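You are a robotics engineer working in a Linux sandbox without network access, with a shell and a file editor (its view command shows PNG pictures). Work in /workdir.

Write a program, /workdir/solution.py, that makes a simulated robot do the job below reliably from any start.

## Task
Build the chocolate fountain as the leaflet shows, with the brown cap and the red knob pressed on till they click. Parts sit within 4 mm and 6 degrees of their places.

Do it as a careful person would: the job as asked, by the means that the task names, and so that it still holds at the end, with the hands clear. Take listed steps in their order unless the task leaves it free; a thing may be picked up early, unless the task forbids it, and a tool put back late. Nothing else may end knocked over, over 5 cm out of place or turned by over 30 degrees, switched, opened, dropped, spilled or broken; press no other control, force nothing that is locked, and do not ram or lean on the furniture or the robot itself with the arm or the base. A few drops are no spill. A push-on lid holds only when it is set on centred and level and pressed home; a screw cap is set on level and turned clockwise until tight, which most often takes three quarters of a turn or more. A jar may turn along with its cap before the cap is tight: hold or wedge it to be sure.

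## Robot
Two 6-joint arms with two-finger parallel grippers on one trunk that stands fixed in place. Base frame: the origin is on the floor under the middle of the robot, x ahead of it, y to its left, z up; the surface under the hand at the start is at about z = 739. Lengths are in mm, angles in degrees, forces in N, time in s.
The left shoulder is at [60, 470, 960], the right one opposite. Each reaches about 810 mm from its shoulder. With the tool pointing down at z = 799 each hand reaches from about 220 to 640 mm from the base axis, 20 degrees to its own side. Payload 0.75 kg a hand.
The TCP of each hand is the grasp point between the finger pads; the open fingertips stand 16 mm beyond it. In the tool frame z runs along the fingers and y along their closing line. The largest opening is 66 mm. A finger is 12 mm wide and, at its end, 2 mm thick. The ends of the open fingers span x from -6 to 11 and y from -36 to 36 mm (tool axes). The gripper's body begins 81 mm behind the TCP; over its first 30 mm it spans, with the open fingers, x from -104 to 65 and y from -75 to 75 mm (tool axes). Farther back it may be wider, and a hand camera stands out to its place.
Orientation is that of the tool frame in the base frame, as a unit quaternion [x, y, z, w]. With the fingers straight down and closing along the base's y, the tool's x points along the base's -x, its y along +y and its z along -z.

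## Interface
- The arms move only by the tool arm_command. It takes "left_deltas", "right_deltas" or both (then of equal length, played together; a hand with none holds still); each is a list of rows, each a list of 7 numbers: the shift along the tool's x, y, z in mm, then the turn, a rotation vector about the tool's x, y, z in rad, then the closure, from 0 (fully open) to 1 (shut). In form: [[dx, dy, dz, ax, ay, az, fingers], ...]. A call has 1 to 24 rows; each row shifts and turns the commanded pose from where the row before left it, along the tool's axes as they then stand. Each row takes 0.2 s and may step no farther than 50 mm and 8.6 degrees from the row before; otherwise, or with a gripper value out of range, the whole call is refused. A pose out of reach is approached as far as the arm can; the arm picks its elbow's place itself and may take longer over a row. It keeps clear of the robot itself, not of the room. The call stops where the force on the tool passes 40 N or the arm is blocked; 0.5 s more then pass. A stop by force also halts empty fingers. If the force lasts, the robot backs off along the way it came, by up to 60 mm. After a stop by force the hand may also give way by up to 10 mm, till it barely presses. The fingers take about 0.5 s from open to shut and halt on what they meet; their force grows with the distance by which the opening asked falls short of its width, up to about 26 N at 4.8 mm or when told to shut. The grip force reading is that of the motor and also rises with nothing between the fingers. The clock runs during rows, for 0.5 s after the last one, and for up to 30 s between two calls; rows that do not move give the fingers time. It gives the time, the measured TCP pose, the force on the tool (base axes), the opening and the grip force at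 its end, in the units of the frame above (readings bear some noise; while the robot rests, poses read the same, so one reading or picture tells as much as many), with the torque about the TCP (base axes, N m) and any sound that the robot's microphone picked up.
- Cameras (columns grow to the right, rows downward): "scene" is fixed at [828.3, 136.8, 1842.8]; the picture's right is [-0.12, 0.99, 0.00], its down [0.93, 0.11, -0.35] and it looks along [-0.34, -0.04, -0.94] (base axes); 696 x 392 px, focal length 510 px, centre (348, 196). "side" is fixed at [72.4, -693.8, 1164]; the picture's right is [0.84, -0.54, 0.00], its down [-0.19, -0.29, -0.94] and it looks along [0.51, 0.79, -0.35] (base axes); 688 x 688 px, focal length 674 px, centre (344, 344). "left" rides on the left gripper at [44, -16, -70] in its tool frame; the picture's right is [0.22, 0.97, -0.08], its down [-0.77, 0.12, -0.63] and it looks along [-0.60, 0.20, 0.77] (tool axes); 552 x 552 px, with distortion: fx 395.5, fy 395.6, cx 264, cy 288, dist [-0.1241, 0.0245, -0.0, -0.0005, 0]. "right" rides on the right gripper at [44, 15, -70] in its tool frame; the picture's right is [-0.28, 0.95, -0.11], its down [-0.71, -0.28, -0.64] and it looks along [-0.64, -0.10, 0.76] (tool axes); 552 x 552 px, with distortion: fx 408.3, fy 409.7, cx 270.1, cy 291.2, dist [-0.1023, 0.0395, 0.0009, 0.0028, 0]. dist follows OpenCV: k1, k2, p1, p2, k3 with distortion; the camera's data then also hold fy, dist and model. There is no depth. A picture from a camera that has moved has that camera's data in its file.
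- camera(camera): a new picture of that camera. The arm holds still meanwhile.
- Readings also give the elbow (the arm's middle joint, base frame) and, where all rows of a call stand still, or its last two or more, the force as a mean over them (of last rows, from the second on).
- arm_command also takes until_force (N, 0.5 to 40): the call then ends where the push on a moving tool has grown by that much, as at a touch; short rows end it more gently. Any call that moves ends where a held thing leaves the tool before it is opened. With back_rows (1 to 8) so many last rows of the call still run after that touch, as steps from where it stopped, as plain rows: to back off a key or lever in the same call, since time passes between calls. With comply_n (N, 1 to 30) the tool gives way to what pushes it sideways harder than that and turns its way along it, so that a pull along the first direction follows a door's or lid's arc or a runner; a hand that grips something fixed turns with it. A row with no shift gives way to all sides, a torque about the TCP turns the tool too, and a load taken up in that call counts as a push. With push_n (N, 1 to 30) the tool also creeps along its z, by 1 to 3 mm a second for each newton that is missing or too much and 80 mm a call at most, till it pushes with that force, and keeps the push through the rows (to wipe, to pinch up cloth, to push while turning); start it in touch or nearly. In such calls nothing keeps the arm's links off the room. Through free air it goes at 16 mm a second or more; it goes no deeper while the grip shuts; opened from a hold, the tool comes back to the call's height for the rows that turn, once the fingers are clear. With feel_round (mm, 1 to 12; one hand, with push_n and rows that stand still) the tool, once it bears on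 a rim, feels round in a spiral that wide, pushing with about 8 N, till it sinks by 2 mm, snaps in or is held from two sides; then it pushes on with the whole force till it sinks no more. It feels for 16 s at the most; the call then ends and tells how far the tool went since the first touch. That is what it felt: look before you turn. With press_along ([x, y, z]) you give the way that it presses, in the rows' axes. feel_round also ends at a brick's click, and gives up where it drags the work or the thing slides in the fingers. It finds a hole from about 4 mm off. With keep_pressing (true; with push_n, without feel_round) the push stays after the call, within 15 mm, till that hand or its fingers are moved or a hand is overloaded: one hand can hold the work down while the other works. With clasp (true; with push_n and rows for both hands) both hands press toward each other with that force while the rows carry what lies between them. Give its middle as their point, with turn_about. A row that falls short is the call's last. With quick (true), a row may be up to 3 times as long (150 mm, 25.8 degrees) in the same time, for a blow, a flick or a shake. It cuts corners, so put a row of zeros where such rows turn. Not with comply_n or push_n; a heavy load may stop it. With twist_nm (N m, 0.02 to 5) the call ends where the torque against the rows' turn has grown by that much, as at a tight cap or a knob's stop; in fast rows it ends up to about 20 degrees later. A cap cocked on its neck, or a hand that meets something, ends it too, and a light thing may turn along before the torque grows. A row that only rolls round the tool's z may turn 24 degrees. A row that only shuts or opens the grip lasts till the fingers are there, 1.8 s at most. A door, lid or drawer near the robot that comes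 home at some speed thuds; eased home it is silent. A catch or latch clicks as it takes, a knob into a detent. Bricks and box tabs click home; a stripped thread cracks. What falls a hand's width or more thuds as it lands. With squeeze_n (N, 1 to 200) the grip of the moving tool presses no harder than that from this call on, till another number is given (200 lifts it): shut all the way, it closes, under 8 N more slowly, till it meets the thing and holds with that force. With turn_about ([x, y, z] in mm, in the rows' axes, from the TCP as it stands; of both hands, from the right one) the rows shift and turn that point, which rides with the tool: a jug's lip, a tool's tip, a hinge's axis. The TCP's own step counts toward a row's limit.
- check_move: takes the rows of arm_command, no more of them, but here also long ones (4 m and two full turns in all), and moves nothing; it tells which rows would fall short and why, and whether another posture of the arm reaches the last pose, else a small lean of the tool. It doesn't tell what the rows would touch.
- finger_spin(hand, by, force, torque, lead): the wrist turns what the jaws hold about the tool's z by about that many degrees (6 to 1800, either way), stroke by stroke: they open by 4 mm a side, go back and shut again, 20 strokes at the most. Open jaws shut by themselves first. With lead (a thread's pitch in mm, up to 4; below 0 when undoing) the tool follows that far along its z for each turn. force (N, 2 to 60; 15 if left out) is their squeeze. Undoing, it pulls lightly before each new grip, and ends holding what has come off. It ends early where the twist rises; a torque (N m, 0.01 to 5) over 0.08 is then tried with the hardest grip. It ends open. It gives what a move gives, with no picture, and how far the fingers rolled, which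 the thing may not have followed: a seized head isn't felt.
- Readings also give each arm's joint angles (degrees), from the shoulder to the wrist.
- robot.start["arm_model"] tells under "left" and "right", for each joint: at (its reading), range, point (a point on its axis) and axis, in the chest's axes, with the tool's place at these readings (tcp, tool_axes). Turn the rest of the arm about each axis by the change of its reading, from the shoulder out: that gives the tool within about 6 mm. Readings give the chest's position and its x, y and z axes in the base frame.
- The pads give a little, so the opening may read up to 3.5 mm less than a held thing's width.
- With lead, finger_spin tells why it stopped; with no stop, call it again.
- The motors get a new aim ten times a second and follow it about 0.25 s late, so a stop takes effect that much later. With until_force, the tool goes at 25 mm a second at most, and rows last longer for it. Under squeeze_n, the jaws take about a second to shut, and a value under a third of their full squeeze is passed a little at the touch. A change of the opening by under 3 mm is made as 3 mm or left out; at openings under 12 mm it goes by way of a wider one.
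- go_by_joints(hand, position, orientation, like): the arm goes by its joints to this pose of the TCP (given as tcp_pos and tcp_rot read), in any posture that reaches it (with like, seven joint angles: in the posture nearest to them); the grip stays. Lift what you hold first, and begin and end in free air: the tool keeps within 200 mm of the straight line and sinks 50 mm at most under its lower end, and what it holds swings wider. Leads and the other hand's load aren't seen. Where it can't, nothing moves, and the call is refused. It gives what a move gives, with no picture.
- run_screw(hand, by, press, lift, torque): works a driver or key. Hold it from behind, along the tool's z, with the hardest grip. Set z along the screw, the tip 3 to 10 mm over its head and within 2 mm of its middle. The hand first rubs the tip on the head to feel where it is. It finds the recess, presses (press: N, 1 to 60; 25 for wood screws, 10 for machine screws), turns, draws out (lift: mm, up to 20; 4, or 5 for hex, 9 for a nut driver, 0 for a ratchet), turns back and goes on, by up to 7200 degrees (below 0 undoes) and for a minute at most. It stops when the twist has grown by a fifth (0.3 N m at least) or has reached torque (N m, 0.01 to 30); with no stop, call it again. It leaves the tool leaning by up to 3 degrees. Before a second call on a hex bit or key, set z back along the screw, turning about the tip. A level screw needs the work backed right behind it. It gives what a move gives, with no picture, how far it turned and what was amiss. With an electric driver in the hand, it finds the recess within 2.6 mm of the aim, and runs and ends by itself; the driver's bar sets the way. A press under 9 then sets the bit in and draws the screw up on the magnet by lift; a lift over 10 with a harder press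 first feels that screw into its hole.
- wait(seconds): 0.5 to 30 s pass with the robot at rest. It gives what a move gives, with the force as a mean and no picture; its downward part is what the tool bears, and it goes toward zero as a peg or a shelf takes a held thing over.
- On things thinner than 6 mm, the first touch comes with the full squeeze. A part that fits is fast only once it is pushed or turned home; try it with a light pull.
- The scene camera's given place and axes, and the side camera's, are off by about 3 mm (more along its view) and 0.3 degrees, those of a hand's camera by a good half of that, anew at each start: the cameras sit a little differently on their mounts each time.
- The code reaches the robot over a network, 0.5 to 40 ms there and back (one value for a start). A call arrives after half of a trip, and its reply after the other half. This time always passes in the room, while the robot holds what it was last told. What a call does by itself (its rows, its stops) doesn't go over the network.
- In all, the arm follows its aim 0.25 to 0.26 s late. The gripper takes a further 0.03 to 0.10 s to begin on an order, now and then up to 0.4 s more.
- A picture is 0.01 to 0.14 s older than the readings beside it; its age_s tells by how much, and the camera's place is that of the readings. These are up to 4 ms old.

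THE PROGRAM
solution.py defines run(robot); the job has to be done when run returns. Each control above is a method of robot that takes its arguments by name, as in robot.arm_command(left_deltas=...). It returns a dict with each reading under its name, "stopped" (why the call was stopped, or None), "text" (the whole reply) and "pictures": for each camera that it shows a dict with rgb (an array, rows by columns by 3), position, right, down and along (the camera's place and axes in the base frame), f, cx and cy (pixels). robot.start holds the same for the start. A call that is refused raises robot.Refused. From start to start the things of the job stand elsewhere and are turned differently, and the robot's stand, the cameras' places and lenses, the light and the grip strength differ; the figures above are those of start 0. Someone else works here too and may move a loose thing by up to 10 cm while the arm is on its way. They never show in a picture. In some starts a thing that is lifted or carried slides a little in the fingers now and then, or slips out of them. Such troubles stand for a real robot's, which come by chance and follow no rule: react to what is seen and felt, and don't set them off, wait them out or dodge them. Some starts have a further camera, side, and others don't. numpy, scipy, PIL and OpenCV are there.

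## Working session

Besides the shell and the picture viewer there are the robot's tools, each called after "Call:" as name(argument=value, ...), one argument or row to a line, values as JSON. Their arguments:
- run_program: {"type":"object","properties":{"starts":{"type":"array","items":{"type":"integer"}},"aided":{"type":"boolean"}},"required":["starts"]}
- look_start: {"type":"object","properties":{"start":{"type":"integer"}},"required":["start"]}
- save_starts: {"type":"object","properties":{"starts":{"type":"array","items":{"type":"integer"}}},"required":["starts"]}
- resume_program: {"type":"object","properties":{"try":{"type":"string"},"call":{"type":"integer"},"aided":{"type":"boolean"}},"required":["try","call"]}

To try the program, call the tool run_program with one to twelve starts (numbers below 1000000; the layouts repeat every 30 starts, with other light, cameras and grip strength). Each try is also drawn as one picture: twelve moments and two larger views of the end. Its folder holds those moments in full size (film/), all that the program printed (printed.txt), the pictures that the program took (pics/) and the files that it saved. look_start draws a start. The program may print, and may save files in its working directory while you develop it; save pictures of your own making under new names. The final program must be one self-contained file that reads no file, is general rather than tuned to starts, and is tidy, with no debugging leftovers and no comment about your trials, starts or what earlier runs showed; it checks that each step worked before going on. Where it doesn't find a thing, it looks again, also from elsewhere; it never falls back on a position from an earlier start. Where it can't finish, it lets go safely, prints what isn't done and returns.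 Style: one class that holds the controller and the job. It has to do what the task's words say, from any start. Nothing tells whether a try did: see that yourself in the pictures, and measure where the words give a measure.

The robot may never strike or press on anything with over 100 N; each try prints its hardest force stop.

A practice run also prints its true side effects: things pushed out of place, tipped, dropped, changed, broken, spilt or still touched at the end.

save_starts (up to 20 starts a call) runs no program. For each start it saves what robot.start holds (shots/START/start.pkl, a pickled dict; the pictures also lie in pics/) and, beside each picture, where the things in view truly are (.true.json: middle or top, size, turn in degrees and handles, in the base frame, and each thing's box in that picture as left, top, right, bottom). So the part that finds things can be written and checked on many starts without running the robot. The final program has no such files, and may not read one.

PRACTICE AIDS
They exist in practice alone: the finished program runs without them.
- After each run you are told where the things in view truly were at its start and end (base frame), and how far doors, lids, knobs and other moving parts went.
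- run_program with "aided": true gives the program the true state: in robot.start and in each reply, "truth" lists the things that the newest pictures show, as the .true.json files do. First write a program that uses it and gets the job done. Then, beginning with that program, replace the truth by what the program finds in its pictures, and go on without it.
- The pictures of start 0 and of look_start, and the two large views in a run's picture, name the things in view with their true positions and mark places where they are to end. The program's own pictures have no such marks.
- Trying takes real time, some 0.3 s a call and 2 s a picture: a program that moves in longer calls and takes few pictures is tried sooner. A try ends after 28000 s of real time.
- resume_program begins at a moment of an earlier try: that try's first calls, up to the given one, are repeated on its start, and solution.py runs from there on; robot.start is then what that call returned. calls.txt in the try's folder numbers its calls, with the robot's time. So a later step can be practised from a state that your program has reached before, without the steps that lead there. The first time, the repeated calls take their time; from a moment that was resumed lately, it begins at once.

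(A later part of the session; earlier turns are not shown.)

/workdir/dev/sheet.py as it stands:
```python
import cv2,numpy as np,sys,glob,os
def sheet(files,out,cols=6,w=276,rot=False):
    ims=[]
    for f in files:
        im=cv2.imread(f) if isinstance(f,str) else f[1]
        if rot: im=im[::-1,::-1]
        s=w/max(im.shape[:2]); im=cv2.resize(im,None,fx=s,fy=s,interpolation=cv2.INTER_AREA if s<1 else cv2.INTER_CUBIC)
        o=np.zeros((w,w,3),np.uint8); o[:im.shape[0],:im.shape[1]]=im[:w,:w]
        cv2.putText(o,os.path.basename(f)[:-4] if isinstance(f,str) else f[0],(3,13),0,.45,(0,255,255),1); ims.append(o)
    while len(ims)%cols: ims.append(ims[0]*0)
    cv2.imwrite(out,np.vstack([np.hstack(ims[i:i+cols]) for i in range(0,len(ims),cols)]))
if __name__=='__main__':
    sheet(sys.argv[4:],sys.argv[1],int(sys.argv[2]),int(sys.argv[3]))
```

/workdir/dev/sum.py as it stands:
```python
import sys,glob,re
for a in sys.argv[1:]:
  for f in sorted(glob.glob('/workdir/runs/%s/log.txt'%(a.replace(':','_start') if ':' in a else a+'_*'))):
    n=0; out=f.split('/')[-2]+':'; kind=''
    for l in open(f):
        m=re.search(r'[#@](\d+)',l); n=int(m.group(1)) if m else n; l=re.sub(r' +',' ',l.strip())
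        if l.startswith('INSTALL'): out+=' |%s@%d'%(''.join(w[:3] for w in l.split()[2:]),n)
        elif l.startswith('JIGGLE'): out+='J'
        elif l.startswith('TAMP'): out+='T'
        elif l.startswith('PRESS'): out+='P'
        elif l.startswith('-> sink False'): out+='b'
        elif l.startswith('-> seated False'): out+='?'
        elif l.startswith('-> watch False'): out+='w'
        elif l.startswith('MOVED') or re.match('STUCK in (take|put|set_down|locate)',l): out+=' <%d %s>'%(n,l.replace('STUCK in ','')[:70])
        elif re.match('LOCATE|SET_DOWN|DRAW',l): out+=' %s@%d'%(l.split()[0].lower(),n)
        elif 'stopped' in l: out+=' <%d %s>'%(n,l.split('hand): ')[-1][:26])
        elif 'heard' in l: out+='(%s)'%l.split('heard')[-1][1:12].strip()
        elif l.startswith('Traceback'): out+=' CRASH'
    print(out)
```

Call:
run_program(
  starts=[4,6,14,1,7,21,24,0],
  aided=true,
)

```text
start 4: the program ran to its end; ended at 970 s after 719 calls; force stops 0; side effects: none; picture: runs/032_start4/film.png
truly, at the start (base frame, mm): fountain base middle [485.0, -34.0, 781.0], turned -88.0 degrees; fountain basin middle [343.0, 250.0, 752.0], turned -18.0 degrees; shaft seal middle [514.0, 422.0, 741.0], turned 119.0 degrees; tower tube middle [672.0, 332.0, 803.0], turned -7.0 degrees; long spacer middle [530.0, 312.0, 752.0], turned 83.0 degrees; large tier middle [401.0, -297.0, 750.0], turned 2.0 degrees; short spacer middle [363.0, 429.0, 748.0], turned 114.0 degrees; medium tier middle [606.0, -293.0, 750.0], turned -9.0 degrees; short spacer middle [652.0, 395.0, 748.0], turned 24.0 degrees; small tier middle [612.0, -413.0, 750.0], turned 90.0 degrees; tower crown middle [350.0, -438.0, 749.0], turned 50.0 degrees; white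 auger middle [556.0, 208.0, 828.0], turned -115.0 degrees; auger guide middle [516.0, -267.0, 750.0], turned -158.0 degrees; skewer cup middle [609.0, -154.0, 770.0], turned -63.0 degrees; auger cap middle [600.0, 4.0, 746.0], turned -85.0 degrees; switch knob middle [342.0, 59.0, 744.0], turned 136.0 degrees
truly, at the end (base frame, mm): fountain base middle [459.0, -7.0, 781.0], turned -83.0 degrees; fountain basin middle [452.0, 40.0, 816.0], turned -63.0 degrees; shaft seal middle [453.0, 40.0, 808.0], turned 83.0 degrees; tower tube middle [453.0, 40.0, 881.0], turned -47.0 degrees; long spacer middle [454.0, 40.0, 835.0], turned 81.0 degrees; large tier middle [454.0, 40.0, 850.0], turned -108.0 degrees; short spacer middle [453.0, 40.0, 915.0], turned -26.0 degrees; medium tier middle [453.0, 40.0, 888.0], turned -47.0 degrees; short spacer middle [454.0, 41.0, 877.0], turned -29.0 degrees; small tier middle [453.0, 40.0, 927.0], turned -148.0 degrees; tower crown middle [366.0, -100.0, 749.0], turned -131.0 degrees; white auger middle [556.0, 208.0, 828.0], turned -115.0 degrees; auger guide middle [516.0, -267.0, 750.0], turned -158.0 degrees; skewer cup middle [609.0, -154.0, 770.0], turned -63.0 degrees; auger cap middle [360.0, -98.0, 746.0], turned 167.0 degrees; switch knob middle [342.0, 59.0, 744.0], turned 136.0 degrees
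The crown: it hasn't stayed on.
Stopped at the crown: it is not to be found. Not done: crown, auger, guide, cap, cup, knob.

start 6: the program ran to its end; ended at 1082 s after 908 calls; force stops 1, the hardest at 50 N; side effects: none; picture: runs/032_start6/film.png
truly, at the start (base frame, mm): fountain base middle [473.0, -55.0, 777.0], turned -97.0 degrees; fountain basin middle [393.0, 255.0, 748.0], turned -95.0 degrees; shaft seal middle [432.0, 500.0, 736.0], turned 135.0 degrees; tower tube middle [549.0, 437.0, 799.0], turned 33.0 degrees; long spacer middle [616.0, 296.0, 748.0], turned -94.0 degrees; large tier middle [370.0, -285.0, 746.0], turned -73.0 degrees; short spacer middle [356.0, -433.0, 744.0], turned 109.0 degrees; medium tier middle [512.0, -268.0, 746.0], turned 15.0 degrees; short spacer middle [408.0, 379.0, 744.0], turned -85.0 degrees; small tier middle [491.0, -379.0, 746.0], turned -159.0 degrees; tower crown middle [692.0, 204.0, 744.0], turned 88.0 degrees; white auger middle [560.0, 152.0, 824.0], turned 56.0 degrees; auger guide middle [345.0, 68.0, 746.0], turned 51.0 degrees; skewer cup middle [623.0, -337.0, 766.0], turned 24.0 degrees; auger cap middle [351.0, -15.0, 742.0], turned -154.0 degrees; switch knob middle [311.0, -78.0, 740.0], turned -163.0 degrees
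truly, at the end (base frame, mm): fountain base middle [473.0, -55.0, 777.0], turned -97.0 degrees; fountain basin middle [478.0, -8.0, 812.0], turned -43.0 degrees; shaft seal middle [478.0, -8.0, 804.0], turned -112.0 degrees; tower tube middle [478.0, -8.0, 877.0], turned 4.0 degrees; long spacer middle [478.0, -7.0, 831.0], turned -81.0 degrees; large tier middle [478.0, -8.0, 847.0], turned 48.0 degrees; short spacer middle [478.0, -9.0, 873.0], turned -108.0 degrees; medium tier middle [479.0, -8.0, 885.0], turned 121.0 degrees; short spacer middle [478.0, -8.0, 912.0], turned -34.0 degrees; small tier middle [478.0, -8.0, 923.0], turned -32.0 degrees; tower crown middle [477.0, -8.0, 950.0], turned 97.0 degrees; white auger middle [478.0, -8.0, 896.0], turned 103.0 degrees; auger guide middle [477.0, -8.0, 953.0], turned 66.0 degrees; skewer cup middle [497.0, -142.0, 776.0], turned 42.0 degrees; auger cap middle [478.0, -8.0, 984.0], turned -136.0 degrees; switch knob middle [424.0, -134.0, 764.0], turned 173.0 degrees
The short spacer: it is not where it was.

start 14: the program ran to its end; ended at 1068 s after 891 calls; force stops 0; side effects: none; picture: runs/032_start14/film.png
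truly, at the start (base frame, mm): fountain base middle [473.0, 31.0, 788.0], turned -88.0 degrees; fountain basin middle [358.0, 346.0, 760.0], turned -90.0 degrees; shaft seal middle [324.0, 468.0, 749.0], turned -94.0 degrees; tower tube middle [594.0, 423.0, 809.0], turned -36.0 degrees; long spacer middle [614.0, 308.0, 760.0], turned -30.0 degrees; large tier middle [385.0, -178.0, 758.0], turned -106.0 degrees; short spacer middle [369.0, 565.0, 756.0], turned -158.0 degrees; medium tier middle [579.0, -213.0, 758.0], turned -158.0 degrees; short spacer middle [464.0, 456.0, 756.0], turned 116.0 degrees; small tier middle [503.0, -347.0, 758.0], turned -143.0 degrees; tower crown middle [322.0, -357.0, 756.0], turned 17.0 degrees; white auger middle [514.0, 280.0, 833.0], turned 107.0 degrees; auger guide middle [274.0, 52.0, 758.0], turned 161.0 degrees; skewer cup middle [725.0, -257.0, 777.0], turned -179.0 degrees; auger cap middle [332.0, -79.0, 754.0], turned 27.0 degrees; switch knob middle [364.0, 68.0, 752.0], turned -129.0 degrees
truly, at the end (base frame, mm): fountain base middle [473.0, 31.0, 788.0], turned -88.0 degrees; fountain basin middle [471.0, 77.0, 821.0], turned -150.0 degrees; shaft seal middle [470.0, 77.0, 813.0], turned 96.0 degrees; long spacer middle [472.0, 77.0, 839.0], turned 81.0 degrees; large tier middle [472.0, 77.0, 854.0], turned 155.0 degrees; short spacer middle [472.0, 76.0, 916.0], turned 57.0 degrees; medium tier middle [472.0, 77.0, 890.0], turned 155.0 degrees; short spacer middle [472.0, 77.0, 880.0], turned 119.0 degrees; small tier middle [473.0, 77.0, 927.0], turned 160.0 degrees; tower crown middle [472.0, 77.0, 953.0], turned -61.0 degrees; auger guide middle [471.0, 78.0, 956.0], turned -149.0 degrees; skewer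 cup middle [508.0, -47.0, 787.0], turned -107.0 degrees; auger cap middle [471.0, 77.0, 986.0], turned 50.0 degrees; switch knob middle [438.0, -51.0, 775.0], turned -89.0 degrees; egg basket middle [461.0, 625.0, 792.0], turned -134.0 degrees; auger holder middle [514.0, 280.0, 772.0], turned -96.0 degrees

start 1: the program ran to its end; ended at 409 s after 250 calls; force stops 0; side effects: fo seal is still touched; picture: runs/032_start1/film.png
truly, at the start (base frame, mm): fountain base middle [552.0, -27.0, 788.0], turned 66.0 degrees; fountain basin middle [410.0, 216.0, 761.0], turned -94.0 degrees; shaft seal middle [422.0, 456.0, 750.0], turned -169.0 degrees; tower tube middle [579.0, 386.0, 809.0], turned 10.0 degrees; long spacer middle [651.0, -344.0, 761.0], turned -170.0 degrees; large tier middle [453.0, -306.0, 759.0], turned -93.0 degrees; short spacer middle [685.0, 518.0, 757.0], turned -29.0 degrees; medium tier middle [596.0, -222.0, 759.0], turned -90.0 degrees; short spacer middle [358.0, -18.0, 757.0], turned -22.0 degrees; small tier middle [443.0, -421.0, 759.0], turned 102.0 degrees; tower crown middle [375.0, -149.0, 757.0], turned 92.0 degrees; white auger middle [692.0, 198.0, 833.0], turned 120.0 degrees; auger guide middle [587.0, 268.0, 759.0], turned -26.0 degrees; skewer cup middle [786.0, -341.0, 778.0], turned 37.0 degrees; auger cap middle [322.0, -151.0, 755.0], turned -131.0 degrees; switch knob middle [415.0, 357.0, 753.0], turned 81.0 degrees
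truly, at the end (base frame, mm): fountain base middle [541.0, -16.0, 788.0], turned 62.0 degrees; fountain basin middle [521.0, -56.0, 821.0], turned 4.0 degrees; shaft seal middle [275.0, 473.0, 990.0], turned -153.0 degrees; tower tube middle [579.0, 386.0, 809.0], turned 10.0 degrees; long spacer middle [651.0, -344.0, 761.0], turned -170.0 degrees; large tier middle [453.0, -306.0, 759.0], turned -93.0 degrees; short spacer middle [685.0, 518.0, 757.0], turned -29.0 degrees; medium tier middle [596.0, -222.0, 759.0], turned -90.0 degrees; short spacer middle [358.0, -18.0, 757.0], turned -22.0 degrees; small tier middle [443.0, -421.0, 759.0], turned 102.0 degrees; tower crown middle [375.0, -149.0, 757.0], turned 92.0 degrees; white auger middle [692.0, 198.0, 833.0], turned 120.0 degrees; auger guide middle [587.0, 268.0, 759.0], turned -26.0 degrees; skewer cup middle [786.0, -341.0, 778.0], turned 37.0 degrees; auger cap middle [322.0, -151.0, 755.0], turned -131.0 degrees; switch knob middle [415.0, 357.0, 753.0], turned 81.0 degrees
The seal: it hasn't stayed on.
Stopped at the seal: it is not to be found. Not done: seal, tube, long spacer, large tier, short spacer, medium tier, short spacer, small tier, crown, auger, guide, cap, knob, cup.

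start 7: the program ran to its end; ended at 610 s after 481 calls; force stops 0; side effects: fo tier1 on the floor; picture: runs/032_start7/film.png
truly, at the start (base frame, mm): fountain base middle [486.0, -23.0, 782.0], turned -101.0 degrees; fountain basin middle [396.0, 225.0, 754.0], turned -110.0 degrees; shaft seal middle [440.0, 416.0, 743.0], turned -148.0 degrees; tower tube middle [696.0, 309.0, 803.0], turned -69.0 degrees; long spacer middle [595.0, -125.0, 754.0], turned -135.0 degrees; large tier middle [378.0, -265.0, 752.0], turned -83.0 degrees; short spacer middle [566.0, -412.0, 750.0], turned 168.0 degrees; medium tier middle [534.0, -224.0, 752.0], turned 84.0 degrees; short spacer middle [552.0, 291.0, 750.0], turned 63.0 degrees; small tier middle [313.0, -413.0, 752.0], turned -25.0 degrees; tower crown middle [619.0, 362.0, 750.0], turned -60.0 degrees; white auger middle [609.0, 217.0, 828.0], turned 129.0 degrees; auger guide middle [351.0, -36.0, 752.0], turned 58.0 degrees; skewer cup middle [690.0, -339.0, 772.0], turned 29.0 degrees; auger cap middle [627.0, 47.0, 748.0], turned -41.0 degrees; switch knob middle [356.0, -152.0, 746.0], turned 24.0 degrees
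truly, at the end (base frame, mm): fountain base middle [458.0, -49.0, 782.0], turned -96.0 degrees; fountain basin middle [464.0, -4.0, 816.0], turned -79.0 degrees; shaft seal middle [463.0, -3.0, 808.0], turned -129.0 degrees; tower tube middle [463.0, -4.0, 879.0], turned -109.0 degrees; long spacer middle [462.0, -4.0, 834.0], turned 173.0 degrees; large tier middle [463.0, -4.0, 850.0], turned 25.0 degrees; short spacer middle [566.0, -412.0, 750.0], turned 168.0 degrees; medium tier middle [149.0, -242.0, 18.0], turned -149.0 degrees; short spacer middle [462.0, -4.0, 876.0], turned 70.0 degrees; small tier middle [313.0, -413.0, 752.0], turned -25.0 degrees; tower crown middle [619.0, 362.0, 750.0], turned -60.0 degrees; white auger middle [609.0, 217.0, 828.0], turned 129.0 degrees; auger guide middle [351.0, -36.0, 752.0], turned 58.0 degrees; skewer cup middle [690.0, -339.0, 772.0], turned 29.0 degrees; auger cap middle [627.0, 47.0, 748.0], turned -41.0 degrees; switch knob middle [340.0, 35.0, 746.0], turned 49.0 degrees
The medium tier: it is not where it was.
Stopped at the medium tier: -0.0015151515151514694 is not a number from 0 to 1. Not done: medium tier, short spacer, small tier, crown, auger, guide, cap, cup, knob.

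start 21: the program ran to its end; ended at 458 s after 252 calls; force stops 0; side effects: fo basin on the floor; fo spacer2 on the floor; picture: runs/032_start21/film.png
truly, at the start (base frame, mm): fountain base middle [544.0, 110.0, 777.0], turned -35.0 degrees; fountain basin middle [423.0, 312.0, 748.0], turned -108.0 degrees; shaft seal middle [435.0, 462.0, 737.0], turned 94.0 degrees; tower tube middle [614.0, 322.0, 798.0], turned 113.0 degrees; long spacer middle [390.0, 79.0, 748.0], turned 132.0 degrees; large tier middle [404.0, -156.0, 746.0], turned 104.0 degrees; short spacer middle [604.0, -328.0, 744.0], turned -128.0 degrees; medium tier middle [561.0, -174.0, 746.0], turned -16.0 degrees; short spacer middle [384.0, 177.0, 744.0], turned -174.0 degrees; small tier middle [495.0, -283.0, 746.0], turned -83.0 degrees; tower crown middle [519.0, 609.0, 744.0], turned 176.0 degrees; white auger middle [501.0, 521.0, 823.0], turned -137.0 degrees; auger guide middle [671.0, 407.0, 746.0], turned 51.0 degrees; skewer cup middle [675.0, -225.0, 766.0], turned -130.0 degrees; auger cap middle [735.0, 441.0, 742.0], turned -137.0 degrees; switch knob middle [544.0, -45.0, 740.0], turned 165.0 degrees
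truly, at the end (base frame, mm): fountain base middle [507.0, 128.0, 777.0], turned -33.0 degrees; fountain basin middle [285.0, -111.0, 28.0], turned 157.0 degrees; shaft seal middle [435.0, 462.0, 737.0], turned 94.0 degrees; tower tube middle [614.0, 322.0, 798.0], turned 113.0 degrees; long spacer middle [426.0, 6.0, 748.0], turned 124.0 degrees; large tier middle [404.0, -156.0, 746.0], turned 104.0 degrees; short spacer middle [604.0, -328.0, 744.0], turned -128.0 degrees; medium tier middle [561.0, -174.0, 746.0], turned -16.0 degrees; short spacer middle [305.0, 152.0, 4.0], turned 167.0 degrees; small tier middle [495.0, -283.0, 746.0], turned -83.0 degrees; tower crown middle [519.0, 609.0, 744.0], turned 176.0 degrees; white auger middle [501.0, 521.0, 823.0], turned -137.0 degrees; auger guide middle [671.0, 407.0, 746.0], turned 51.0 degrees; skewer cup middle [675.0, -225.0, 766.0], turned -130.0 degrees; auger cap middle [735.0, 441.0, 742.0], turned -137.0 degrees; switch knob middle [544.0, -45.0, 740.0], turned 165.0 degrees
The basin: it is not where it was.
Stopped at the basin: it is not to be found. Not done: basin, seal, tube, long spacer, large tier, short spacer, medium tier, short spacer, small tier, crown, auger, guide, cap, cup, knob.

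start 24: the program ran to its end; ended at 88 s after 55 calls; force stops 0; side effects: fo basin is still touched; picture: runs/032_start24/film.png
truly, at the start (base frame, mm): fountain base middle [464.0, 127.0, 792.0], turned -1.0 degrees; fountain basin middle [388.0, 304.0, 764.0], turned -89.0 degrees; shaft seal middle [331.0, 472.0, 753.0], turned -32.0 degrees; tower tube middle [695.0, 463.0, 813.0], turned 176.0 degrees; long spacer middle [435.0, 454.0, 764.0], turned -46.0 degrees; large tier middle [375.0, -208.0, 762.0], turned 131.0 degrees; short spacer middle [680.0, 352.0, 760.0], turned 93.0 degrees; medium tier middle [481.0, -353.0, 762.0], turned 90.0 degrees; short spacer middle [536.0, 483.0, 760.0], turned 12.0 degrees; small tier middle [614.0, -323.0, 762.0], turned 91.0 degrees; tower crown middle [416.0, -90.0, 760.0], turned -4.0 degrees; white auger middle [528.0, 334.0, 837.0], turned -35.0 degrees; auger guide middle [294.0, 205.0, 762.0], turned 52.0 degrees; skewer cup middle [543.0, -68.0, 781.0], turned 160.0 degrees; auger cap middle [308.0, -11.0, 758.0], turned 96.0 degrees; switch knob middle [286.0, 95.0, 756.0], turned 91.0 degrees
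truly, at the end (base frame, mm): fountain base middle [464.0, 127.0, 792.0], turned -1.0 degrees; fountain basin middle [378.0, 309.0, 794.0], turned -95.0 degrees; shaft seal middle [331.0, 472.0, 753.0], turned -32.0 degrees; tower tube middle [695.0, 463.0, 813.0], turned 176.0 degrees; long spacer middle [435.0, 454.0, 764.0], turned -46.0 degrees; large tier middle [375.0, -208.0, 762.0], turned 131.0 degrees; short spacer middle [680.0, 352.0, 760.0], turned 93.0 degrees; medium tier middle [481.0, -353.0, 762.0], turned 90.0 degrees; short spacer middle [536.0, 483.0, 760.0], turned 12.0 degrees; small tier middle [614.0, -323.0, 762.0], turned 91.0 degrees; tower crown middle [416.0, -90.0, 760.0], turned -4.0 degrees; white auger middle [528.0, 334.0, 837.0], turned -35.0 degrees; auger guide middle [294.0, 205.0, 762.0], turned 52.0 degrees; skewer cup middle [543.0, -68.0, 781.0], turned 160.0 degrees; auger cap middle [308.0, -11.0, 758.0], turned 96.0 degrees; switch knob middle [286.0, 95.0, 756.0], turned 91.0 degrees
Stopped at the basin: no free way for the left hand. Not done: basin, seal, tube, long spacer, large tier, short spacer, medium tier, short spacer, small tier, crown, auger, guide, cap, cup, knob.

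start 0: the program ran to its end; ended at 1089 s after 895 calls; force stops 0; side effects: none; picture: runs/032_start0/film.png
truly, at the start (base frame, mm): fountain base middle [491.0, 108.0, 783.0], turned -77.0 degrees; fountain basin middle [398.0, 323.0, 756.0], turned -71.0 degrees; shaft seal middle [386.0, 601.0, 744.0], turned -80.0 degrees; tower tube middle [534.0, 437.0, 804.0], turned 179.0 degrees; long spacer middle [460.0, -296.0, 755.0], turned -73.0 degrees; large tier middle [577.0, -150.0, 753.0], turned -79.0 degrees; short spacer middle [391.0, 499.0, 751.0], turned -4.0 degrees; medium tier middle [418.0, -178.0, 753.0], turned 161.0 degrees; short spacer middle [700.0, 405.0, 751.0], turned -128.0 degrees; small tier middle [599.0, -277.0, 753.0], turned 53.0 degrees; tower crown middle [607.0, 385.0, 752.0], turned -92.0 degrees; white auger middle [534.0, 313.0, 829.0], turned -23.0 degrees; auger guide middle [603.0, 123.0, 754.0], turned -128.0 degrees; skewer cup middle [729.0, -255.0, 773.0], turned -145.0 degrees; auger cap middle [273.0, 88.0, 749.0], turned -177.0 degrees; switch knob middle [314.0, 25.0, 747.0], turned 35.0 degrees
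truly, at the end (base frame, mm): fountain base middle [491.0, 108.0, 783.0], turned -77.0 degrees; fountain basin middle [480.0, 154.0, 817.0], turned -89.0 degrees; shaft seal middle [480.0, 153.0, 809.0], turned -150.0 degrees; tower tube middle [481.0, 153.0, 879.0], turned 155.0 degrees; long spacer middle [480.0, 153.0, 835.0], turned -131.0 degrees; large tier middle [480.0, 153.0, 850.0], turned 9.0 degrees; short spacer middle [480.0, 153.0, 912.0], turned -69.0 degrees; medium tier middle [481.0, 153.0, 887.0], turned -104.0 degrees; small tier middle [480.0, 153.0, 923.0], turned 33.0 degrees; tower crown middle [481.0, 153.0, 950.0], turned -43.0 degrees; white auger middle [480.0, 153.0, 898.0], turned -46.0 degrees; auger guide middle [480.0, 153.0, 953.0], turned -133.0 degrees; skewer cup middle [541.0, 37.0, 782.0], turned -98.0 degrees; auger cap middle [480.0, 153.0, 982.0], turned -111.0 degrees; switch knob middle [471.0, 21.0, 771.0], turned 36.0 degrees; auger holder middle [534.0, 313.0, 768.0], turned -85.0 degrees
```

```bash
cd /workdir/dev; export OMP_NUM_THREADS=1; python sum.py 032 | cut -c1-700; cat lg.py pr.py; sed -n 1,200p off.py | cut -c1-200
```

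```text
032_start0: set_down@54b |bas@68 |sea@111?TPJJ?TPJJJ |tub@208 |lonspa@252JJb |lartie@314JJb |shospa@369 |medtie@428 |shospa@481 |smatie@532JJ |cro@585 |aug@627 |gui@699 |cap@747JJbP(snap) |cup@797 |kno@839P(snap)
032_start1: |bas@42J |sea@87?TPJJ <158 MOVED fountain base [552. -27. 788.] [541. -16. 788.] 0> <158 MOVED fountain basin [533. -68. 826.] [521. -56. 821.] 0> <162 put it hasn't stayed on> locate@164 <164 MOVED shaft seal [424. 458. 781.] [290. 451. 992.] 39> <165 MOVED shaft seal [290. 451. 992.] [273. 465. 991.] 40> <171 MOVED shaft seal [501. 0. 903.] [425. 78. 989.] 44> <181 MOVED shaft seal [425. 78. 989.] [296. 89. 988.] 51> <183 MOVED shaft seal [425. 78. 989.] [370. 155. 982.] 52> <193 MOVED shaft seal [549. 220. 965.] [494. 202. 988.] 58> <199 MOVED shaft seal [296. 89. 988.] [247. 169. 988.] 56> <201 MOVED shaft seal [494. 202. 988.] [426. 271. 989.] 56> <209 MOVED shaft seal [247.
032_start14: |bas@42 |sea@85?TPJJ?TPJJJJ?TPJ |tub@216 |lonspa@261J |lartie@328 |shospa@392 |medtie@446 |shospa@499J |smatie@549 |cro@594 |aug@634 |gui@699 |cap@742JJbP(snap) |cup@793 |kno@839P(snap)
032_start21: set_down@53b(thud, thud) set_down@79b set_down@103(thud, thud) draw_base@121 |bas@149 <151 take it is not where it was> locate@153 <251 locate it is not to be found>
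032_start24: set_down@55 <55 set_down no free way for the left hand> set_down@55 <55 set_down no free way for the left hand>
032_start4: draw_base@42 set_down@78b |bas@93 |sea@138?TP?TP |tub@221 |lonspa@268JJJb |lartie@332 |shospa@392 |medtie@443 |shospa@498 |smatie@547 |cro@593 <621 MOVED tower tube [453. 39. 881.] [455. 43. 881.] 3> <621 MOVED short spacer [454. 41. 915.] [457. 44. 916.] 3> <621 MOVED small tier [454. 41. 927.] [457. 45. 928.] 2> <625 MOVED auger cap [342. -62. 752.] [360. -98. 746.] 0> <629 put it hasn't stayed on> locate@632 <718 locate it is not to be found>
032_start6: |bas@42 |sea@90 <104 the force on the tool pass>J?TPJ?TPJJJJ |tub@188 |lonspa@233 |lartie@293 |shospa@355 |medtie@410JJ |shospa@465 <466 MOVED short spacer [408. 379. 744.] [354. 425. 744.] 0> <468 take it is not where it was> <468 MOVED short spacer [352. 426. 744.] [342. 436. 744.] 0> locate@470 |smatie@525 |cro@571 |aug@616 |gui@681JJJb |cap@753JJbP(snap) |cup@808 |kno@851JJP(snap)
032_start7: set_down@53b set_down@78b(thud, thud) draw_base@91 |bas@114 |sea@158?TPJJJ?TPJJ |tub@249 |lonspa@295JJ |lartie@363 |shospa@420 |medtie@475 <478 take it is not where it was>
import sys,re
"""compact log: lg.py run [from call] [to call]"""
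import glob
f=glob.glob('/workdir/runs/*%s/log.txt'%sys.argv[1].replace(':','_start'))[0]
a=int(sys.argv[2]) if len(sys.argv)>2 else 42; b=int(sys.argv[3]) if len(sys.argv)>3 else 1e9
n=0; out=''; F=''
for l in open(f):
    m=re.search(r'[#@](\d+)',l)
    if m: n=int(m.group(1))
    if n<a or n>b: continue
    l=re.sub(r' +',' ',l.strip()).replace('[ ','[').replace(' ]',']')
    m=re.match(r'aim \[(.*?)\] \[(.*?)\] over entry (\S+) seat (\S+)',l)
    if m: out+=' (%s|%s%s)'%(m.group(3),m.group(1).replace(' ',','),F); F=''; continue
    m=re.match(r'#\d+ t\d+ \w \d+r \[.*?\] F \[(.*?)\] gap (\S+) (\S+)(.*)',l)
    if m:
        fz=float(m.group(1).split()[2]); F=' F%.0f'%fz if fz>4 else ''
        if m.group(4).strip(): out+=' <#%d gap %s %s %s>'%(n,m.group(2),m.group(3),m.group(4).strip()[:110])
        continue
    if re.match(r'-> (reach|watch|sink) True|REACH|TRAVEL|WATCH|SINK|PLAN|-> plan|TRUE hub|LIKELIEST|SEATED',l): continue
    if l.startswith('JIGGLE'): out+=' J'; continue
    if l.startswith('->'): out+=' '+l; continue
    if ' look ' in l:
        l=re.sub(r'base [-\d][^;]*(; |$)','',l); l=re.sub(r' sh\S+','',l).replace(' look ',' ')
        l=re.sub(r' sp[012] su[0-4] \[-?0\.[0-3]? -?0\.[0-3]? -?0\.[0-3]?\] \[-?0\.[0-4]? -?0\.[0-4]?\]','',l)
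        if '-v' not in sys.argv: l=re.sub(r' sp\d+ su[0-9] \[.*?\] \[.*?\]','',l); out+=' '+l; continue
    out+='\n'+l
print(out)
import sys,re,glob
f=glob.glob('/workdir/runs/*%s/log.txt'%sys.argv[1].replace(':','_start'))[0]; a,b=map(int,sys.argv[2:4]); o=[]; p0=None
import numpy as np
for l in open(f):
    m=re.match(r' +#(\d+) t\d+ (\w) \d+r \[(.*?)\] F \[(.*?)\] gap (\S+)',l)
    if m and a<=int(m.group(1))<=b:
        p=np.array(m.group(3).split(),float); F=np.array(m.group(4).split(),float); p0=p if p0 is None else p0
        o.append('%.0f,%.0f,%.1f/%.0f'%(*(p-p0),F[2]))
print(sys.argv[1],' '.join(o))
import sys,pickle,time,glob; sys.path.insert(0,'/workdir/dev')
from job import *
from sheet import sheet
np.set_printoptions(suppress=True,precision=2,linewidth=220)
NAME={'fountain base':'base','fountain basin':'basin','shaft seal':'seal','tower tube':'tube','tower crown':'crown','white auger':'auger','auger guide':'guide','skewer cup':'cup','auger cap':'cap','sw
STARTS=[0,1,2,5,9,12,16,21,26,28]
def load(s):
    V,T,_=pickle.load(open(f'/workdir/runs/010_start{s}/views.pkl','rb'))
    st=pickle.load(open(f'/workdir/shots/{s}/start.pkl','rb'))
    j=FountainJob(Record(start=st)); views=[j.make_view(*v) for v in V]
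    for t in T: t['kind']=NAME.get(t['name'],t['name'])
    return j,views,T
def overlay(j,v,z=1,things=None,fingers=True):
    j.place_view(v); S=j.screens(v)
    im=cv2.resize((255*(v.rgb[:,:,::-1]/255.)**.7).astype(np.uint8),None,fx=z,fy=z,interpolation=cv2.INTER_CUBIC)
    dot=lambda p,c: cv2.circle(im,tuple((((p+.5)*z-.5)*16).astype(int)),14,c,-1,cv2.LINE_AA,4)
    for t in things or j.things:
        rel=inv(v.pose)@j.pose(t); o=j.outline(v,t,rel,S)
        if o:
            p,n,_=j.draw(v,o,rel); off,w=j.edge_peaks(v,p,n,3); f=(w*np.exp(-.5*(off/1.3)**2)).max(1)
            for a,b in zip(p,f): dot(a,(0,255,0) if b>.4 else (255,0,255))
    if fingers:
      for s in S:
        if s.thing is None:
            for pc in s.pieces:
                for a,b in pc.edges:
                    P=moved(s.pose,np.linspace(a,b,25)); u=j.pixels(v,P)
                    for p in u[j.in_frame(v,u)]: dot(p,(255,200,0))
    return im
def calib(s):
    j,views,T=load(s); H=[v for v in views if v.camera in HANDS]
    ok=[j.calibrate_mount(v) for v in H[::3]]
    b=j.new_thing('base',shift(*T[0]['centre'][:2])@turn(Z,T[0]['yaw'])); j.adopt(b,(6,0,0,2))
    for v in H: j.study(v,[b])
    for t in T[1:]:
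        if t['kind']!='auger': j.adopt(j.new_thing(t['kind'],shift(*t['centre'][:2])),(4,0,0,0))
    for v in H: j.study(v,j.things)
    for v in views: j.place_view(v)
    print(s,sum(ok),j.state[12:15],j.state[36:39],j.table.round(1),T[0]['foot_top_z'][0],round(sum(sum(t['size']) for t in T)/2947.3,4),j.scale.round(4))
    return j,views,T
def rect(j,v,F,a0,a1,b0,b1,k=1,st=50):
    A,B=np.meshgrid(np.arange(a0,a1,1/k),np.arange(b0,b1,1/k)); u=j.pixels(v,moved(inv(v.pose)@F,np.c_[A.ravel(),B.ravel(),0*A.ravel()])).reshape(*A.shape,2).astype(np.float32)
    im=cv2.remap(v.rgb[:,:,::-1].copy(),u,None,cv2.INTER_CUBIC); o=im.copy()
    if not st: return im
    for a in range(a0,a1,st): cv2.line(o,(int((a-a0)*k),0),(int((a-a0)*k),1999),(0,160,0) if a else (0,0,255)); cv2.putText(im,str(a),(int((a-a0)*k),30),0,.4,(255,0,0))
    for z in range(b0,b1,st): cv2.line(o,(0,int((z-b0)*k)),(1999,int((z-b0)*k)),(0,160,0) if z else (0,0,255)); cv2.putText(im,str(z),(0,int((z-b0)*k)),0,.4,(255,0,0))
    return cv2.addWeighted(im,.7,o,.3,0)
def state(f):
    class U(pickle.Unpickler):
        def persistent_load(_,k): return SHAPES[k]
    j=FountainJob.__new__(FountainJob); j.__dict__.update(U(open(f,'rb')).load()); return j
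def moment(run,n):
    """filter state after look n, and that view"""
    d=glob.glob('/workdir/runs/*%s'%run.replace(':','_start'))[0]; j=state(f'{d}/ov/{n:03d}.pkl')
    if hasattr(j,'pic'): cam,p=j.pic; p=dict(p,rgb=cv2.imdecode(p['rgb'],1))
    else:
        import json
        k=sorted(glob.glob(d+'/ov/*.pkl')).index(f'{d}/ov/{n:03d}.pkl')-len(glob.glob(d+'/ov/*.pkl')); f=sorted(glob.glob(d+'/pics/*.png'))[k]
        p=json.load(open(f[:-3]+'json')); p['rgb']=cv2.imread(f)[:,:,::-1]; cam=f.split('_')[-1][:-4]
    return j,j.make_view(cam,p,j.reading)
def section(j,v,pose,r,z0,z1,k=5,st=10):
    d=v.pose[:3,3]-pose[:3,3]; P=pose@turn(Z,np.degrees(np.arctan2(*(inv(pose)[:3,:3]@d)[1::-1]))+90)@turn(X,-90)
    return rect(j,v,P@np.diag([j.scale]*3+[1]),-r,r,-z1,-z0,k,st)
def crop(run,n,kind,size=400,z=None,r=None,ov=False):
    j,v=moment(run,n); c=[t for t in j.things if t.kind==kind]; t=min(c,key=lambda t:norm(j.pose(t)[:3,3]-v.pose[:3,3]))
    P=moved(inv(v.pose)@j.pose(t),np.array([[0,0,t.middle[2] if z is None else z]])*j.scale); p=j.pixels(v,P)[0]; r=int((r or t.bound*1.1)*v.focal[0]/P[0,2])
    k=size/(2*r); im=overlay(j,v,k,[t],False) if ov else cv2.resize((255*(v.rgb[:,:,::-1]/255.)**.7).astype(np.uint8),None,fx=k,fy=k,interpolation=cv2.INTER_CUBIC)
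    return cv2.getRectSubPix(im,(size,size),tuple(map(float,p*k)))[::-1,::-1]
def grid(ims,cols=4,f='/workdir/tmp/a.jpg'):
    while len(ims)%cols: ims.append(ims[0]*0)
    cv2.imwrite(f,np.vstack([np.hstack(ims[i:i+cols]) for i in range(0,len(ims),cols)]))
```

```bash
cd /workdir; cat src/d_plan.py
```

```text
    # ------------------------------------------------------- reach and clearance

    @staticmethod
    def invert(hand, poses):
        """Joint angles for poses of the tool."""
        x, y, z = np.moveaxis(poses[..., :3, 3] - WRIST_TO_TCP * poses[..., :3, Z] - SHOULDER[hand], -1, 0)
        bend = np.arccos(np.clip((x * x + y * y + z * z - UPPER_ARM ** 2 - FOREARM ** 2)
                                 / (2 * UPPER_ARM * FOREARM), -1, 1))
        lean = np.arctan2(np.hypot(x, y), z) - np.arctan2(FOREARM * np.sin(bend), UPPER_ARM + FOREARM * np.cos(bend))
        waist, lean, bend = np.arctan2(y, x) / DEG, lean / DEG, bend / DEG
        rest = turn(Y, -lean - bend) @ turn(Z, -waist) @ poses
        roll = np.arctan2(rest[..., Y, Z], rest[..., X, Z]) / DEG
        rest = turn(Z, -roll) @ rest
        pitch = np.arctan2(rest[..., X, Z], rest[..., Z, Z]) / DEG
        spin = np.arctan2(rest[..., Y, X], rest[..., Y, Y]) / DEG
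        return np.stack([waist, lean - ELBOW_OFFSET, bend + ELBOW_OFFSET, roll, pitch, spin], -1)

    def solve(self, hand, poses):
        """Joint readings that put the tool at the true poses."""
        return self.invert(hand, inv(self.foot_error(hand)) @ poses) - self.state[JOINTS[hand]] / DEG

    @staticmethod
    def strain(q):
        """Cost of postures near the joints' limits; infinite beyond them."""
        room = np.minimum(q - JOINT_LOW, JOINT_HIGH - q) / (10, 8, 30, 60, 16, 15)
        cost = np.clip(1 - room, 0, 1) ** 2 @ (1, 1, 3, 1, 2, 1)
        return np.where((room > 0).all(-1), cost + (q[..., 3] / 130) ** 2 + (q[..., 5] / 300) ** 2, np.inf)

    @staticmethod
    def piece_distance(piece, points):
        if piece.profile is None:
            return (points @ piece.planes[:, :3].T + piece.planes[:, 3]).max(-1)
        if piece.field is None:
            section = piece.profile if piece.profile[-1, 0] else np.vstack([piece.profile, piece.profile[0] * (0, 1)])
            image = np.ones((560, 300), np.uint8)
            cv2.fillPoly(image, [np.rint(2 * section + (0, 100)).astype(np.int32)], 0)
            piece.field = cv2.distanceTransform(image, cv2.DIST_L2, 5) / 2
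        x, y, z = np.moveaxis(points - piece.at, -1, 0)
        rows, columns = np.clip(2 * z + 100.5, 0, 559), np.minimum(2 * np.sqrt(x * x + y * y) + 0.5, 299)
        return piece.field[rows.astype(int), columns.astype(int)]

    def distance(self, thing, points):
        """Distance from a thing of points in its own frame; right up to 45 mm."""
        return self.scale * np.min([self.piece_distance(piece, points / self.scale)
                                    for piece in thing.pieces if piece.solid], axis=0)

    @staticmethod
    def skin(piece, spacing):
        """Points spread over a piece's surface."""
        if not hasattr(piece, "skin"):
            if piece.profile is None:
                shares = np.array([(a, b, 30 - a - b) for a in range(31) for b in range(31 - a)]) / 30
                corners, points = piece.faces.reshape(-1, 3), (shares @ piece.faces).reshape(-1, 3)
                points = np.vstack([np.linspace(*np.swapaxes(piece.edges, 0, 1), 30).reshape(-1, 3), points])
            else:
                section = np.linspace(piece.profile[:-1], piece.profile[1:], 12).reshape(-1, 2)
                points = np.swapaxes(moved(turn(Z, np.arange(0, 360, 6)), np.insert(section, 1, 0, 1)), 0, 1)
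                corners, points = np.empty((0, 3)), points.reshape(-1, 3) + piece.at
            kept = np.unique(np.rint(points / spacing), axis=0, return_index=True)[1]
            piece.skin = np.vstack([np.unique(corners, axis=0), points[kept]])
        return piece.skin

    def held(self, hand):
        return next((thing for thing in self.things if thing.carrier == hand), None)

    def arm_pieces(self, hand, frames, gap):
        """The arm from its elbow on, as (piece, poses); the fingers come first."""
        tool = frames[-1]
        pieces = [(piece, tool @ finger) for piece in FINGER for finger in self.finger_poses(gap)]
        return pieces + [(piece, tool) for piece in PALM] + [
            (CAMERA_BODY, tool @ self.mounts[hand]), (FOREARM_BODY, frames[3])]

    def clearance(self, hand, q, gap, skip=None, close=False, other=None):
        """Least distance, up to 40, of the arm and its load from all else, for rows q of joint angles.

        With close, the fingertips are at work and may come nearer. The other arm counts in the
        postures given as other, by default in its present one.
        """
        frames = self.true_chain(hand, q)
        bodies = [(self.skin(piece, 5 if i < 2 else 14), poses)
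                  for i, (piece, poses) in enumerate(self.arm_pieces(hand, frames, gap))]
        load = self.held(hand)
        if load and load is not skip:
            bodies += [(self.skin(piece, 8) * self.scale, frames[-1] @ load.local) for piece in load.pieces]
        solids = [(ROBOT_SHELF, np.eye(4))]
        solids += [(piece, self.pose(thing) @ np.diag([self.scale] * 3 + [1])) for thing in self.things
                   if thing is not skip and thing is not load for piece in thing.pieces if piece.solid]
        for posture in [self.joints(OTHER[hand])] if other is None else other:
            solids += self.arm_pieces(OTHER[hand], self.true_chain(OTHER[hand], posture), FULL_GAP)
        least = np.full(len(q), 40.0)
        middles = [(points.min(0) + points.max(0)) / 2 for points, _ in bodies]
        radii = np.array([norm(points - middle, axis=1).max() for (points, _), middle in zip(bodies, middles)])
        middles = np.array([moved(poses, middle[None])[:, 0] for (_, poses), middle in zip(bodies, middles)])
        for i, (points, poses) in enumerate(bodies):
            above = (poses[:, Z, :3] @ points.T).min(1) + poses[:, Z, 3] - self.table
            least = np.minimum(least, np.where(close & (i < 2) & (above > 0), 40, above))
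        for piece, pose in solids:
            inverse = inv(pose)
            local = moved(inverse, middles.reshape(-1, 3)).reshape(middles.shape)
            gaps = norm(local - np.clip(local, *piece.extent), axis=-1) - radii[:, None]
            for i in np.flatnonzero((gaps < least).any(1)):
                (points, poses), near = bodies[i], (gaps[i] < least) & (least > 0)
                if near.any():
                    apart = self.piece_distance(piece, moved(inverse @ poses[near], points)).min(1)
                    least[near] = np.minimum(least[near], apart * (2.5 if close and i < 2 else 1))
        return least

    def overhead(self, hand, x, y, tilt):
        """Joints for the tool high over the table, y counting to the hand's own side."""
        heading = np.arctan2(y * SIDE[hand] - SHOULDER[hand][Y], x - SHOULDER[hand][X]) / DEG / 2
        return self.solve(hand, shift(x, y * SIDE[hand], SURVEY_HEIGHT) @ turn(Z, heading) @ turn(Y, 180 - tilt))

    def route(self, hand, goal, gap):
        """Joint angles, closely spaced, on a free way to the goal, and the distance gone at each."""
        start, ways = self.joints(hand), []
        detours = product(((0.5,), (0,), (1,), (0, 1), (0.25, 0.75), (0, 0.5, 1)), (0, 35, 80, 150, 240), (0, 60, 150))
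        for shares, up, back in [((), 0, 0), *detours]:
            stops = [start + share * (goal - start) for share in shares]
            stops = [self.solve(hand, shift(-back * np.cos(q[0] * DEG), -back * np.sin(q[0] * DEG), up)
                                @ self.true_chain(hand, q)[-1]) for q in stops]
            stops = np.array([start, *np.clip(np.reshape(stops, (-1, 6)), JOINT_LOW, JOINT_HIGH), goal])
            lengths = norm(np.diff(stops, axis=0) * (9, 9, 7, 3.5, 4, 3), axis=1) + 1e-3
            ways.append((np.r_[0, np.cumsum(lengths)], stops))
        best = (-np.inf,)
        for gone, stops in sorted(ways, key=lambda way: way[0][-1]):
            along = np.linspace(0, gone[-1], int(gone[-1] / 14) + 3)
            path = np.transpose([np.interp(along, gone, angles) for angles in stops.T])
            room = self.clearance(hand, path, gap)
            wanted = np.minimum(28, np.minimum(room[0] + 0.15 * along, room[-1] + 0.15 * along[::-1]))
            best = max(best, (((room + 1) / np.maximum(wanted, 1)).min(), path, along), key=lambda way: way[0])
            if best[0] >= 1:
                break
        if best[0] < 0.4:
            raise Stuck(f"no free way for the {hand} hand")
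        return best[1:]

    def grips(self, part):
        """Poses of the tool in the part's frame to hold it by, and what each costs."""
        entry = part.step
        radius, lean = entry.wall or (0, 0)
        ways = product(range(-40, 41, 10), (-1, 1)) if entry.wall else product(np.arange(-60, 96, 7.5), (0,))
        tilts, sides = np.array(list(ways)).T
        grips = (shift(y=sides * radius * self.scale) @ turn(X, -sides * lean) @ turn(Y, 180 - tilts)
                 @ shift(-3.5, 0, -entry.pad))
        lowest = moved(grips, FINGER_SILHOUETTE[1:3])[..., Z].min(1)
        heights = np.maximum(entry.grip * self.scale, entry.floor * self.scale + 1.5 - lowest)
        return shift(z=heights) @ grips, (tilts / 30 if entry.wall else (tilts - 15) / 45) ** 2

    def stances(self, hand, part, grips, pose, rise, drop, gap):
        """For each grip, the cheapest way to have the part at the pose or up to `drop` over it.

        The hand must be able to move it up from there to `rise`, and to back off with open fingers.
        """
        headings = np.arange(-180, 180, 3)
        heights = [z for z in (0, 3, 6, 10, 15, 20, 28, 35, 50) if z <= drop]
        heights = np.r_[heights, np.linspace(heights[-1], rise, int((rise - heights[-1]) / 30) + 2)[1:]]
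        tools = shift(z=heights) @ (pose @ turn(Z, headings) @ grips[:, None]).reshape(-1, 1, 4, 4)

        def costs_at(poses, wanted):
            q = self.solve(hand, poses)
            costs = np.where(wanted, self.strain(q), np.inf)
            costs[np.isinf(costs[:, -1])] = np.inf
            able = np.isfinite(costs)
            room = self.clearance(hand, q[able], gap, part, close=True, other=())
            costs[able] += np.where(room < 3, np.inf, 3 * np.clip(1 - (room - 3) / 15, 0, 1) ** 2)
            return costs

        tried = np.isfinite(self.strain(self.solve(hand, tools[:, -1])))
        tried &= np.cumsum(tried) % (1 + tried.sum() // 250) == 0
        column = np.maximum.accumulate(costs_at(tools, tried[:, None])[:, ::-1], axis=1)[:, ::-1]
        column += np.where(heights <= drop, heights / 20, np.inf)
        level, rows = column.argmin(1), np.arange(len(column))
        tools, costs = tools[rows, level], column[rows, level]
        costs += 0.3 * costs_at(tools[:, None] @ shift(z=[-20, -STANDOFF]), np.isfinite(costs)[:, None]).max(1)
        best = costs.reshape(len(grips), -1).argmin(1) + np.arange(len(grips)) * len(headings)
        return [Record(hand=hand, grip=grip, cost=costs[i], tool=tools[i], drop=heights[level[i]],
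                       heading=headings[i % len(headings)], rise=rise, gap=gap) for grip, i in zip(grips, best)]

    def take_stances(self, hand, part, grips, pose):
        site, rise = part.step, 75 if part.kind == "auger" else 35
        if norm(pose[:2, 3] - self.seat(site)[:2]) < 10:
            rise = self.entry(site)[Z] + HOVER + site.lead * self.scale - pose[Z, 3]
        return self.stances(hand, part, grips, pose, rise, 0, min(FULL_GAP, site.width + 26))

    def put_stances(self, hand, part, grips):
        site, gap = part.step, min(FULL_GAP, part.step.width + 14)
        rise = self.entry(site)[Z] + HOVER + site.lead * self.scale - self.seat(site)[Z]
        return self.stances(hand, part, grips, shift(*self.seat(site)), rise, site.drop, gap)

    def seat(self, site):
        """Where the part's foot is to end."""
        return moved(self.pose(self.thing("base")), np.array([[*site.at, site.seat]]) * self.scale)[0]

    def entry(self, site):
        """Where the part's foot is as it meets its host."""
        mouth = np.array([[*(site.at if site.host == "base" else (0, 0)), site.mouth]])
        return moved(self.pose(self.thing(site.host)), mouth * self.scale)[0] - (0, 0, site.lead * self.scale)

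    def free_spots(self, part):
        """Poses to stand the part at with room round it, those in easy reach of both hands first."""
        if part.kind == "auger":
            return self.pose(self.thing("block")) @ shift(z=[6])
        spots = np.array(list(product(range(250, 611, 30), range(-450, 451, 30), (self.table,))))
        disc = turn(Z, np.arange(0, 360, 20))[:, None, :3, X] * np.linspace(0, part.radius + 20, 6)[:, None]
        for thing, pose in [(thing, self.pose(thing)) for thing in self.things if thing is not part] + self.reserved:
            points = moved(inv(pose), spots[:, None] + disc.reshape(-1, 3) + (0, 0, 8))
            spots = spots[self.distance(thing, points).min(1) > 10]
        return shift(*spots[np.argsort(norm((spots[:, :2] - (330, 0)) * (1, 0.7), axis=1))].T)

    @contextmanager
    def supposing(self, moves):
        """For planning, has the things stand at other poses for a while; moves are (thing, pose)."""
        before = [(thing, thing.carrier, thing.local) for thing, _ in moves]
        for thing, pose in moves:
            thing.carrier, thing.local = None, shift(z=-self.table) @ pose
        try:
            yield
        finally:
            for thing, carrier, local in before:
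                thing.carrier, thing.local = carrier, local

    def built_up_to(self, part):
        return self.supposing([(other, shift(*self.seat(other.step))) for other in self.parts[:self.parts.index(part)]])

    def plan(self, part, early=False):
        """The cheapest way to get the part to its site: its cost, the stance to take it in and perhaps a spot.

        On a spot the part waits to be taken anew. One that is taken early, before its turn, needs one.
        """
        grips, costs = self.grips(part)

        def cheapest(takes, puts):
            return min(((cost + take.cost + put.cost, take) for cost, take, put in zip(np.tile(costs, 2), takes, puts)),
                       key=lambda option: option[0])

        def at(pose):
            return [stance for hand in HANDS for stance in self.take_stances(hand, part, grips, pose)]

        takes = at(self.pose(part))
        with self.built_up_to(part):
            puts = [stance for hand in HANDS for stance in self.put_stances(hand, part, grips)]
        best = (np.inf, None, None) if early else (*cheapest(takes, puts), None)
        least = RELAY_COST + min(take.cost for take in takes) + min(put.cost for put in puts)
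        for count, spot in enumerate(self.free_spots(part)[:60:2]):
            if best[0] <= least + 1 + count / 2:
                break
            first, take = cheapest(takes, at(spot))
            with self.built_up_to(part):
                second = cheapest(at(spot), puts)[0] if np.isfinite(first) else 0
            best = min(best, (RELAY_COST + first + second, take, spot), key=lambda option: option[0])
        return best

    def forecast(self, part):
        """What the part's step will cost if it is left where it is till its turn."""
        with self.built_up_to(part):
            return self.plan(part)[0]

    def burden(self, parts):
        """The least cost of these parts' steps."""
        total = 0.0
        for part in parts:
            if np.isfinite(total):
                later = self.forecast(part)
                total += later if later < RELAY_COST else min(later, self.plan(part, early=True)[0])
        return total

    def in_the_way(self, place):
        """The things that the base would touch at this place."""
        base = self.thing("base")
        return [thing for thing in self.things if thing is not base and
                self.distance(base, moved(inv(place) @ self.pose(thing), self.skin(thing.pieces[0], 8))).min() < 8]

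    def drag_stance(self, way):
        """How to hold the base by its spindle to slide it that way. An arm is strong enough only along its length."""
        base, stances = self.thing("base"), []
        (grips, costs), skews = self.grips(base), np.add.outer((-90, 90), range(-45, 46, 15)).ravel()
        tools = shift(*self.seat(SPINDLE)) @ turn(Z, np.arctan2(way[Y], way[X]) / DEG + skews) @ grips[:, None]
        tools = tools.reshape(-1, 4, 4)
        for hand in HANDS:
            along = unit(self.seat(SPINDLE)[:2] - SHOULDER[hand][:2]) @ unit(way[:2])
            total = np.add.outer(2 * costs, 3 * np.cos(skews * DEG) ** 2).ravel()
            total += 20 * (1 - along ** 2) if abs(along) > 0.87 else np.inf
            for q in self.solve(hand, np.array([tools, tools @ shift(z=-STANDOFF), shift(*way) @ tools])):
                total += self.strain(q) / 2 + np.where(self.clearance(hand, q, 56, base, other=()) > 8, 0, np.inf)
            stances.append(Record(hand=hand, tool=tools[total.argmin()], cost=total.min(), gap=56, rise=0))
        return min(stances, key=lambda stance: stance.cost)

    def arrange(self):
        """Orders the two parts of the last step, and gives a place for the base at which all sites are in reach."""
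        base, best = self.thing("base"), (np.inf, self.parts, None)
        orders = self.parts, self.parts[:-2] + self.parts[:-3:-1]
        hemmed = [part for part in self.parts[:-2] if self.burden([part]) > 12] + self.parts[-2:]
        for (way, toll), bearing in [((0, 0), 0), *product(((42, 12), (65, 24)), range(0, 360, 20))]:
            place = shift(*turn(Z, bearing)[:3, X] * way) @ self.pose(base)
            if way and best[0] > toll + 5:
                toll += self.drag_stance(turn(Z, bearing)[:3, X] * way).cost
                toll += sum(3 if thing in self.parts else np.inf for thing in self.in_the_way(place))
            for swapped, self.parts in enumerate(orders):
                if best[0] > toll + 3 * swapped + 5:
                    with self.supposing([(base, place)]):
                        option = toll + 3 * swapped + self.burden(hemmed), self.parts, place if way else None
                    best = min(best, option, key=lambda option: option[0])
        _, self.parts, place = best
        return place

    def viewpoints(self, hand, targets, across=None, other=None):
        """Joints from which the hand's camera shows the target points, the best first.

        With across, a direction, it prefers to look square to that.
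        """
        middle, mount = targets.mean(0), self.mounts[hand]
        heading, tilt, distance = np.array(list(product(range(-120, 121, 15), range(-10, 51, 10),
                                                        (165, 200, 250, 320, 400)))).T
        sight = unit(mount[:3, Z] - 0.22 * mount[:3, Y])
        tools = (shift(*middle) @ turn(Z, heading) @ turn(Y, 180 - tilt)
                 @ shift(*-(mount[:3, 3] + distance[:, None] * sight).T))
        q = self.solve(hand, tools)
        costs = 0.4 * self.strain(q) + distance / 120 + ((tilt - 15) / 20) ** 2
        if across is not None:
            costs += 2 * (unit((tools[:, :3, :3] @ sight)[:, :2]) @ unit(across[:2])) ** 2
        able = np.flatnonzero(np.isfinite(costs))
        able = able[self.clearance(hand, q[able], FULL_GAP, other=other) > 28]
        able = able[np.argsort(costs[able])[:30]]
        for i in able:
            view = Record(camera=hand, reading=self.reading, pose=tools[i] @ mount)
            costs[i] -= 5 * self.unhidden(moved(inv(view.pose), targets), self.screens(view)).mean()
        return q[able[np.argsort(costs[able])]]
```

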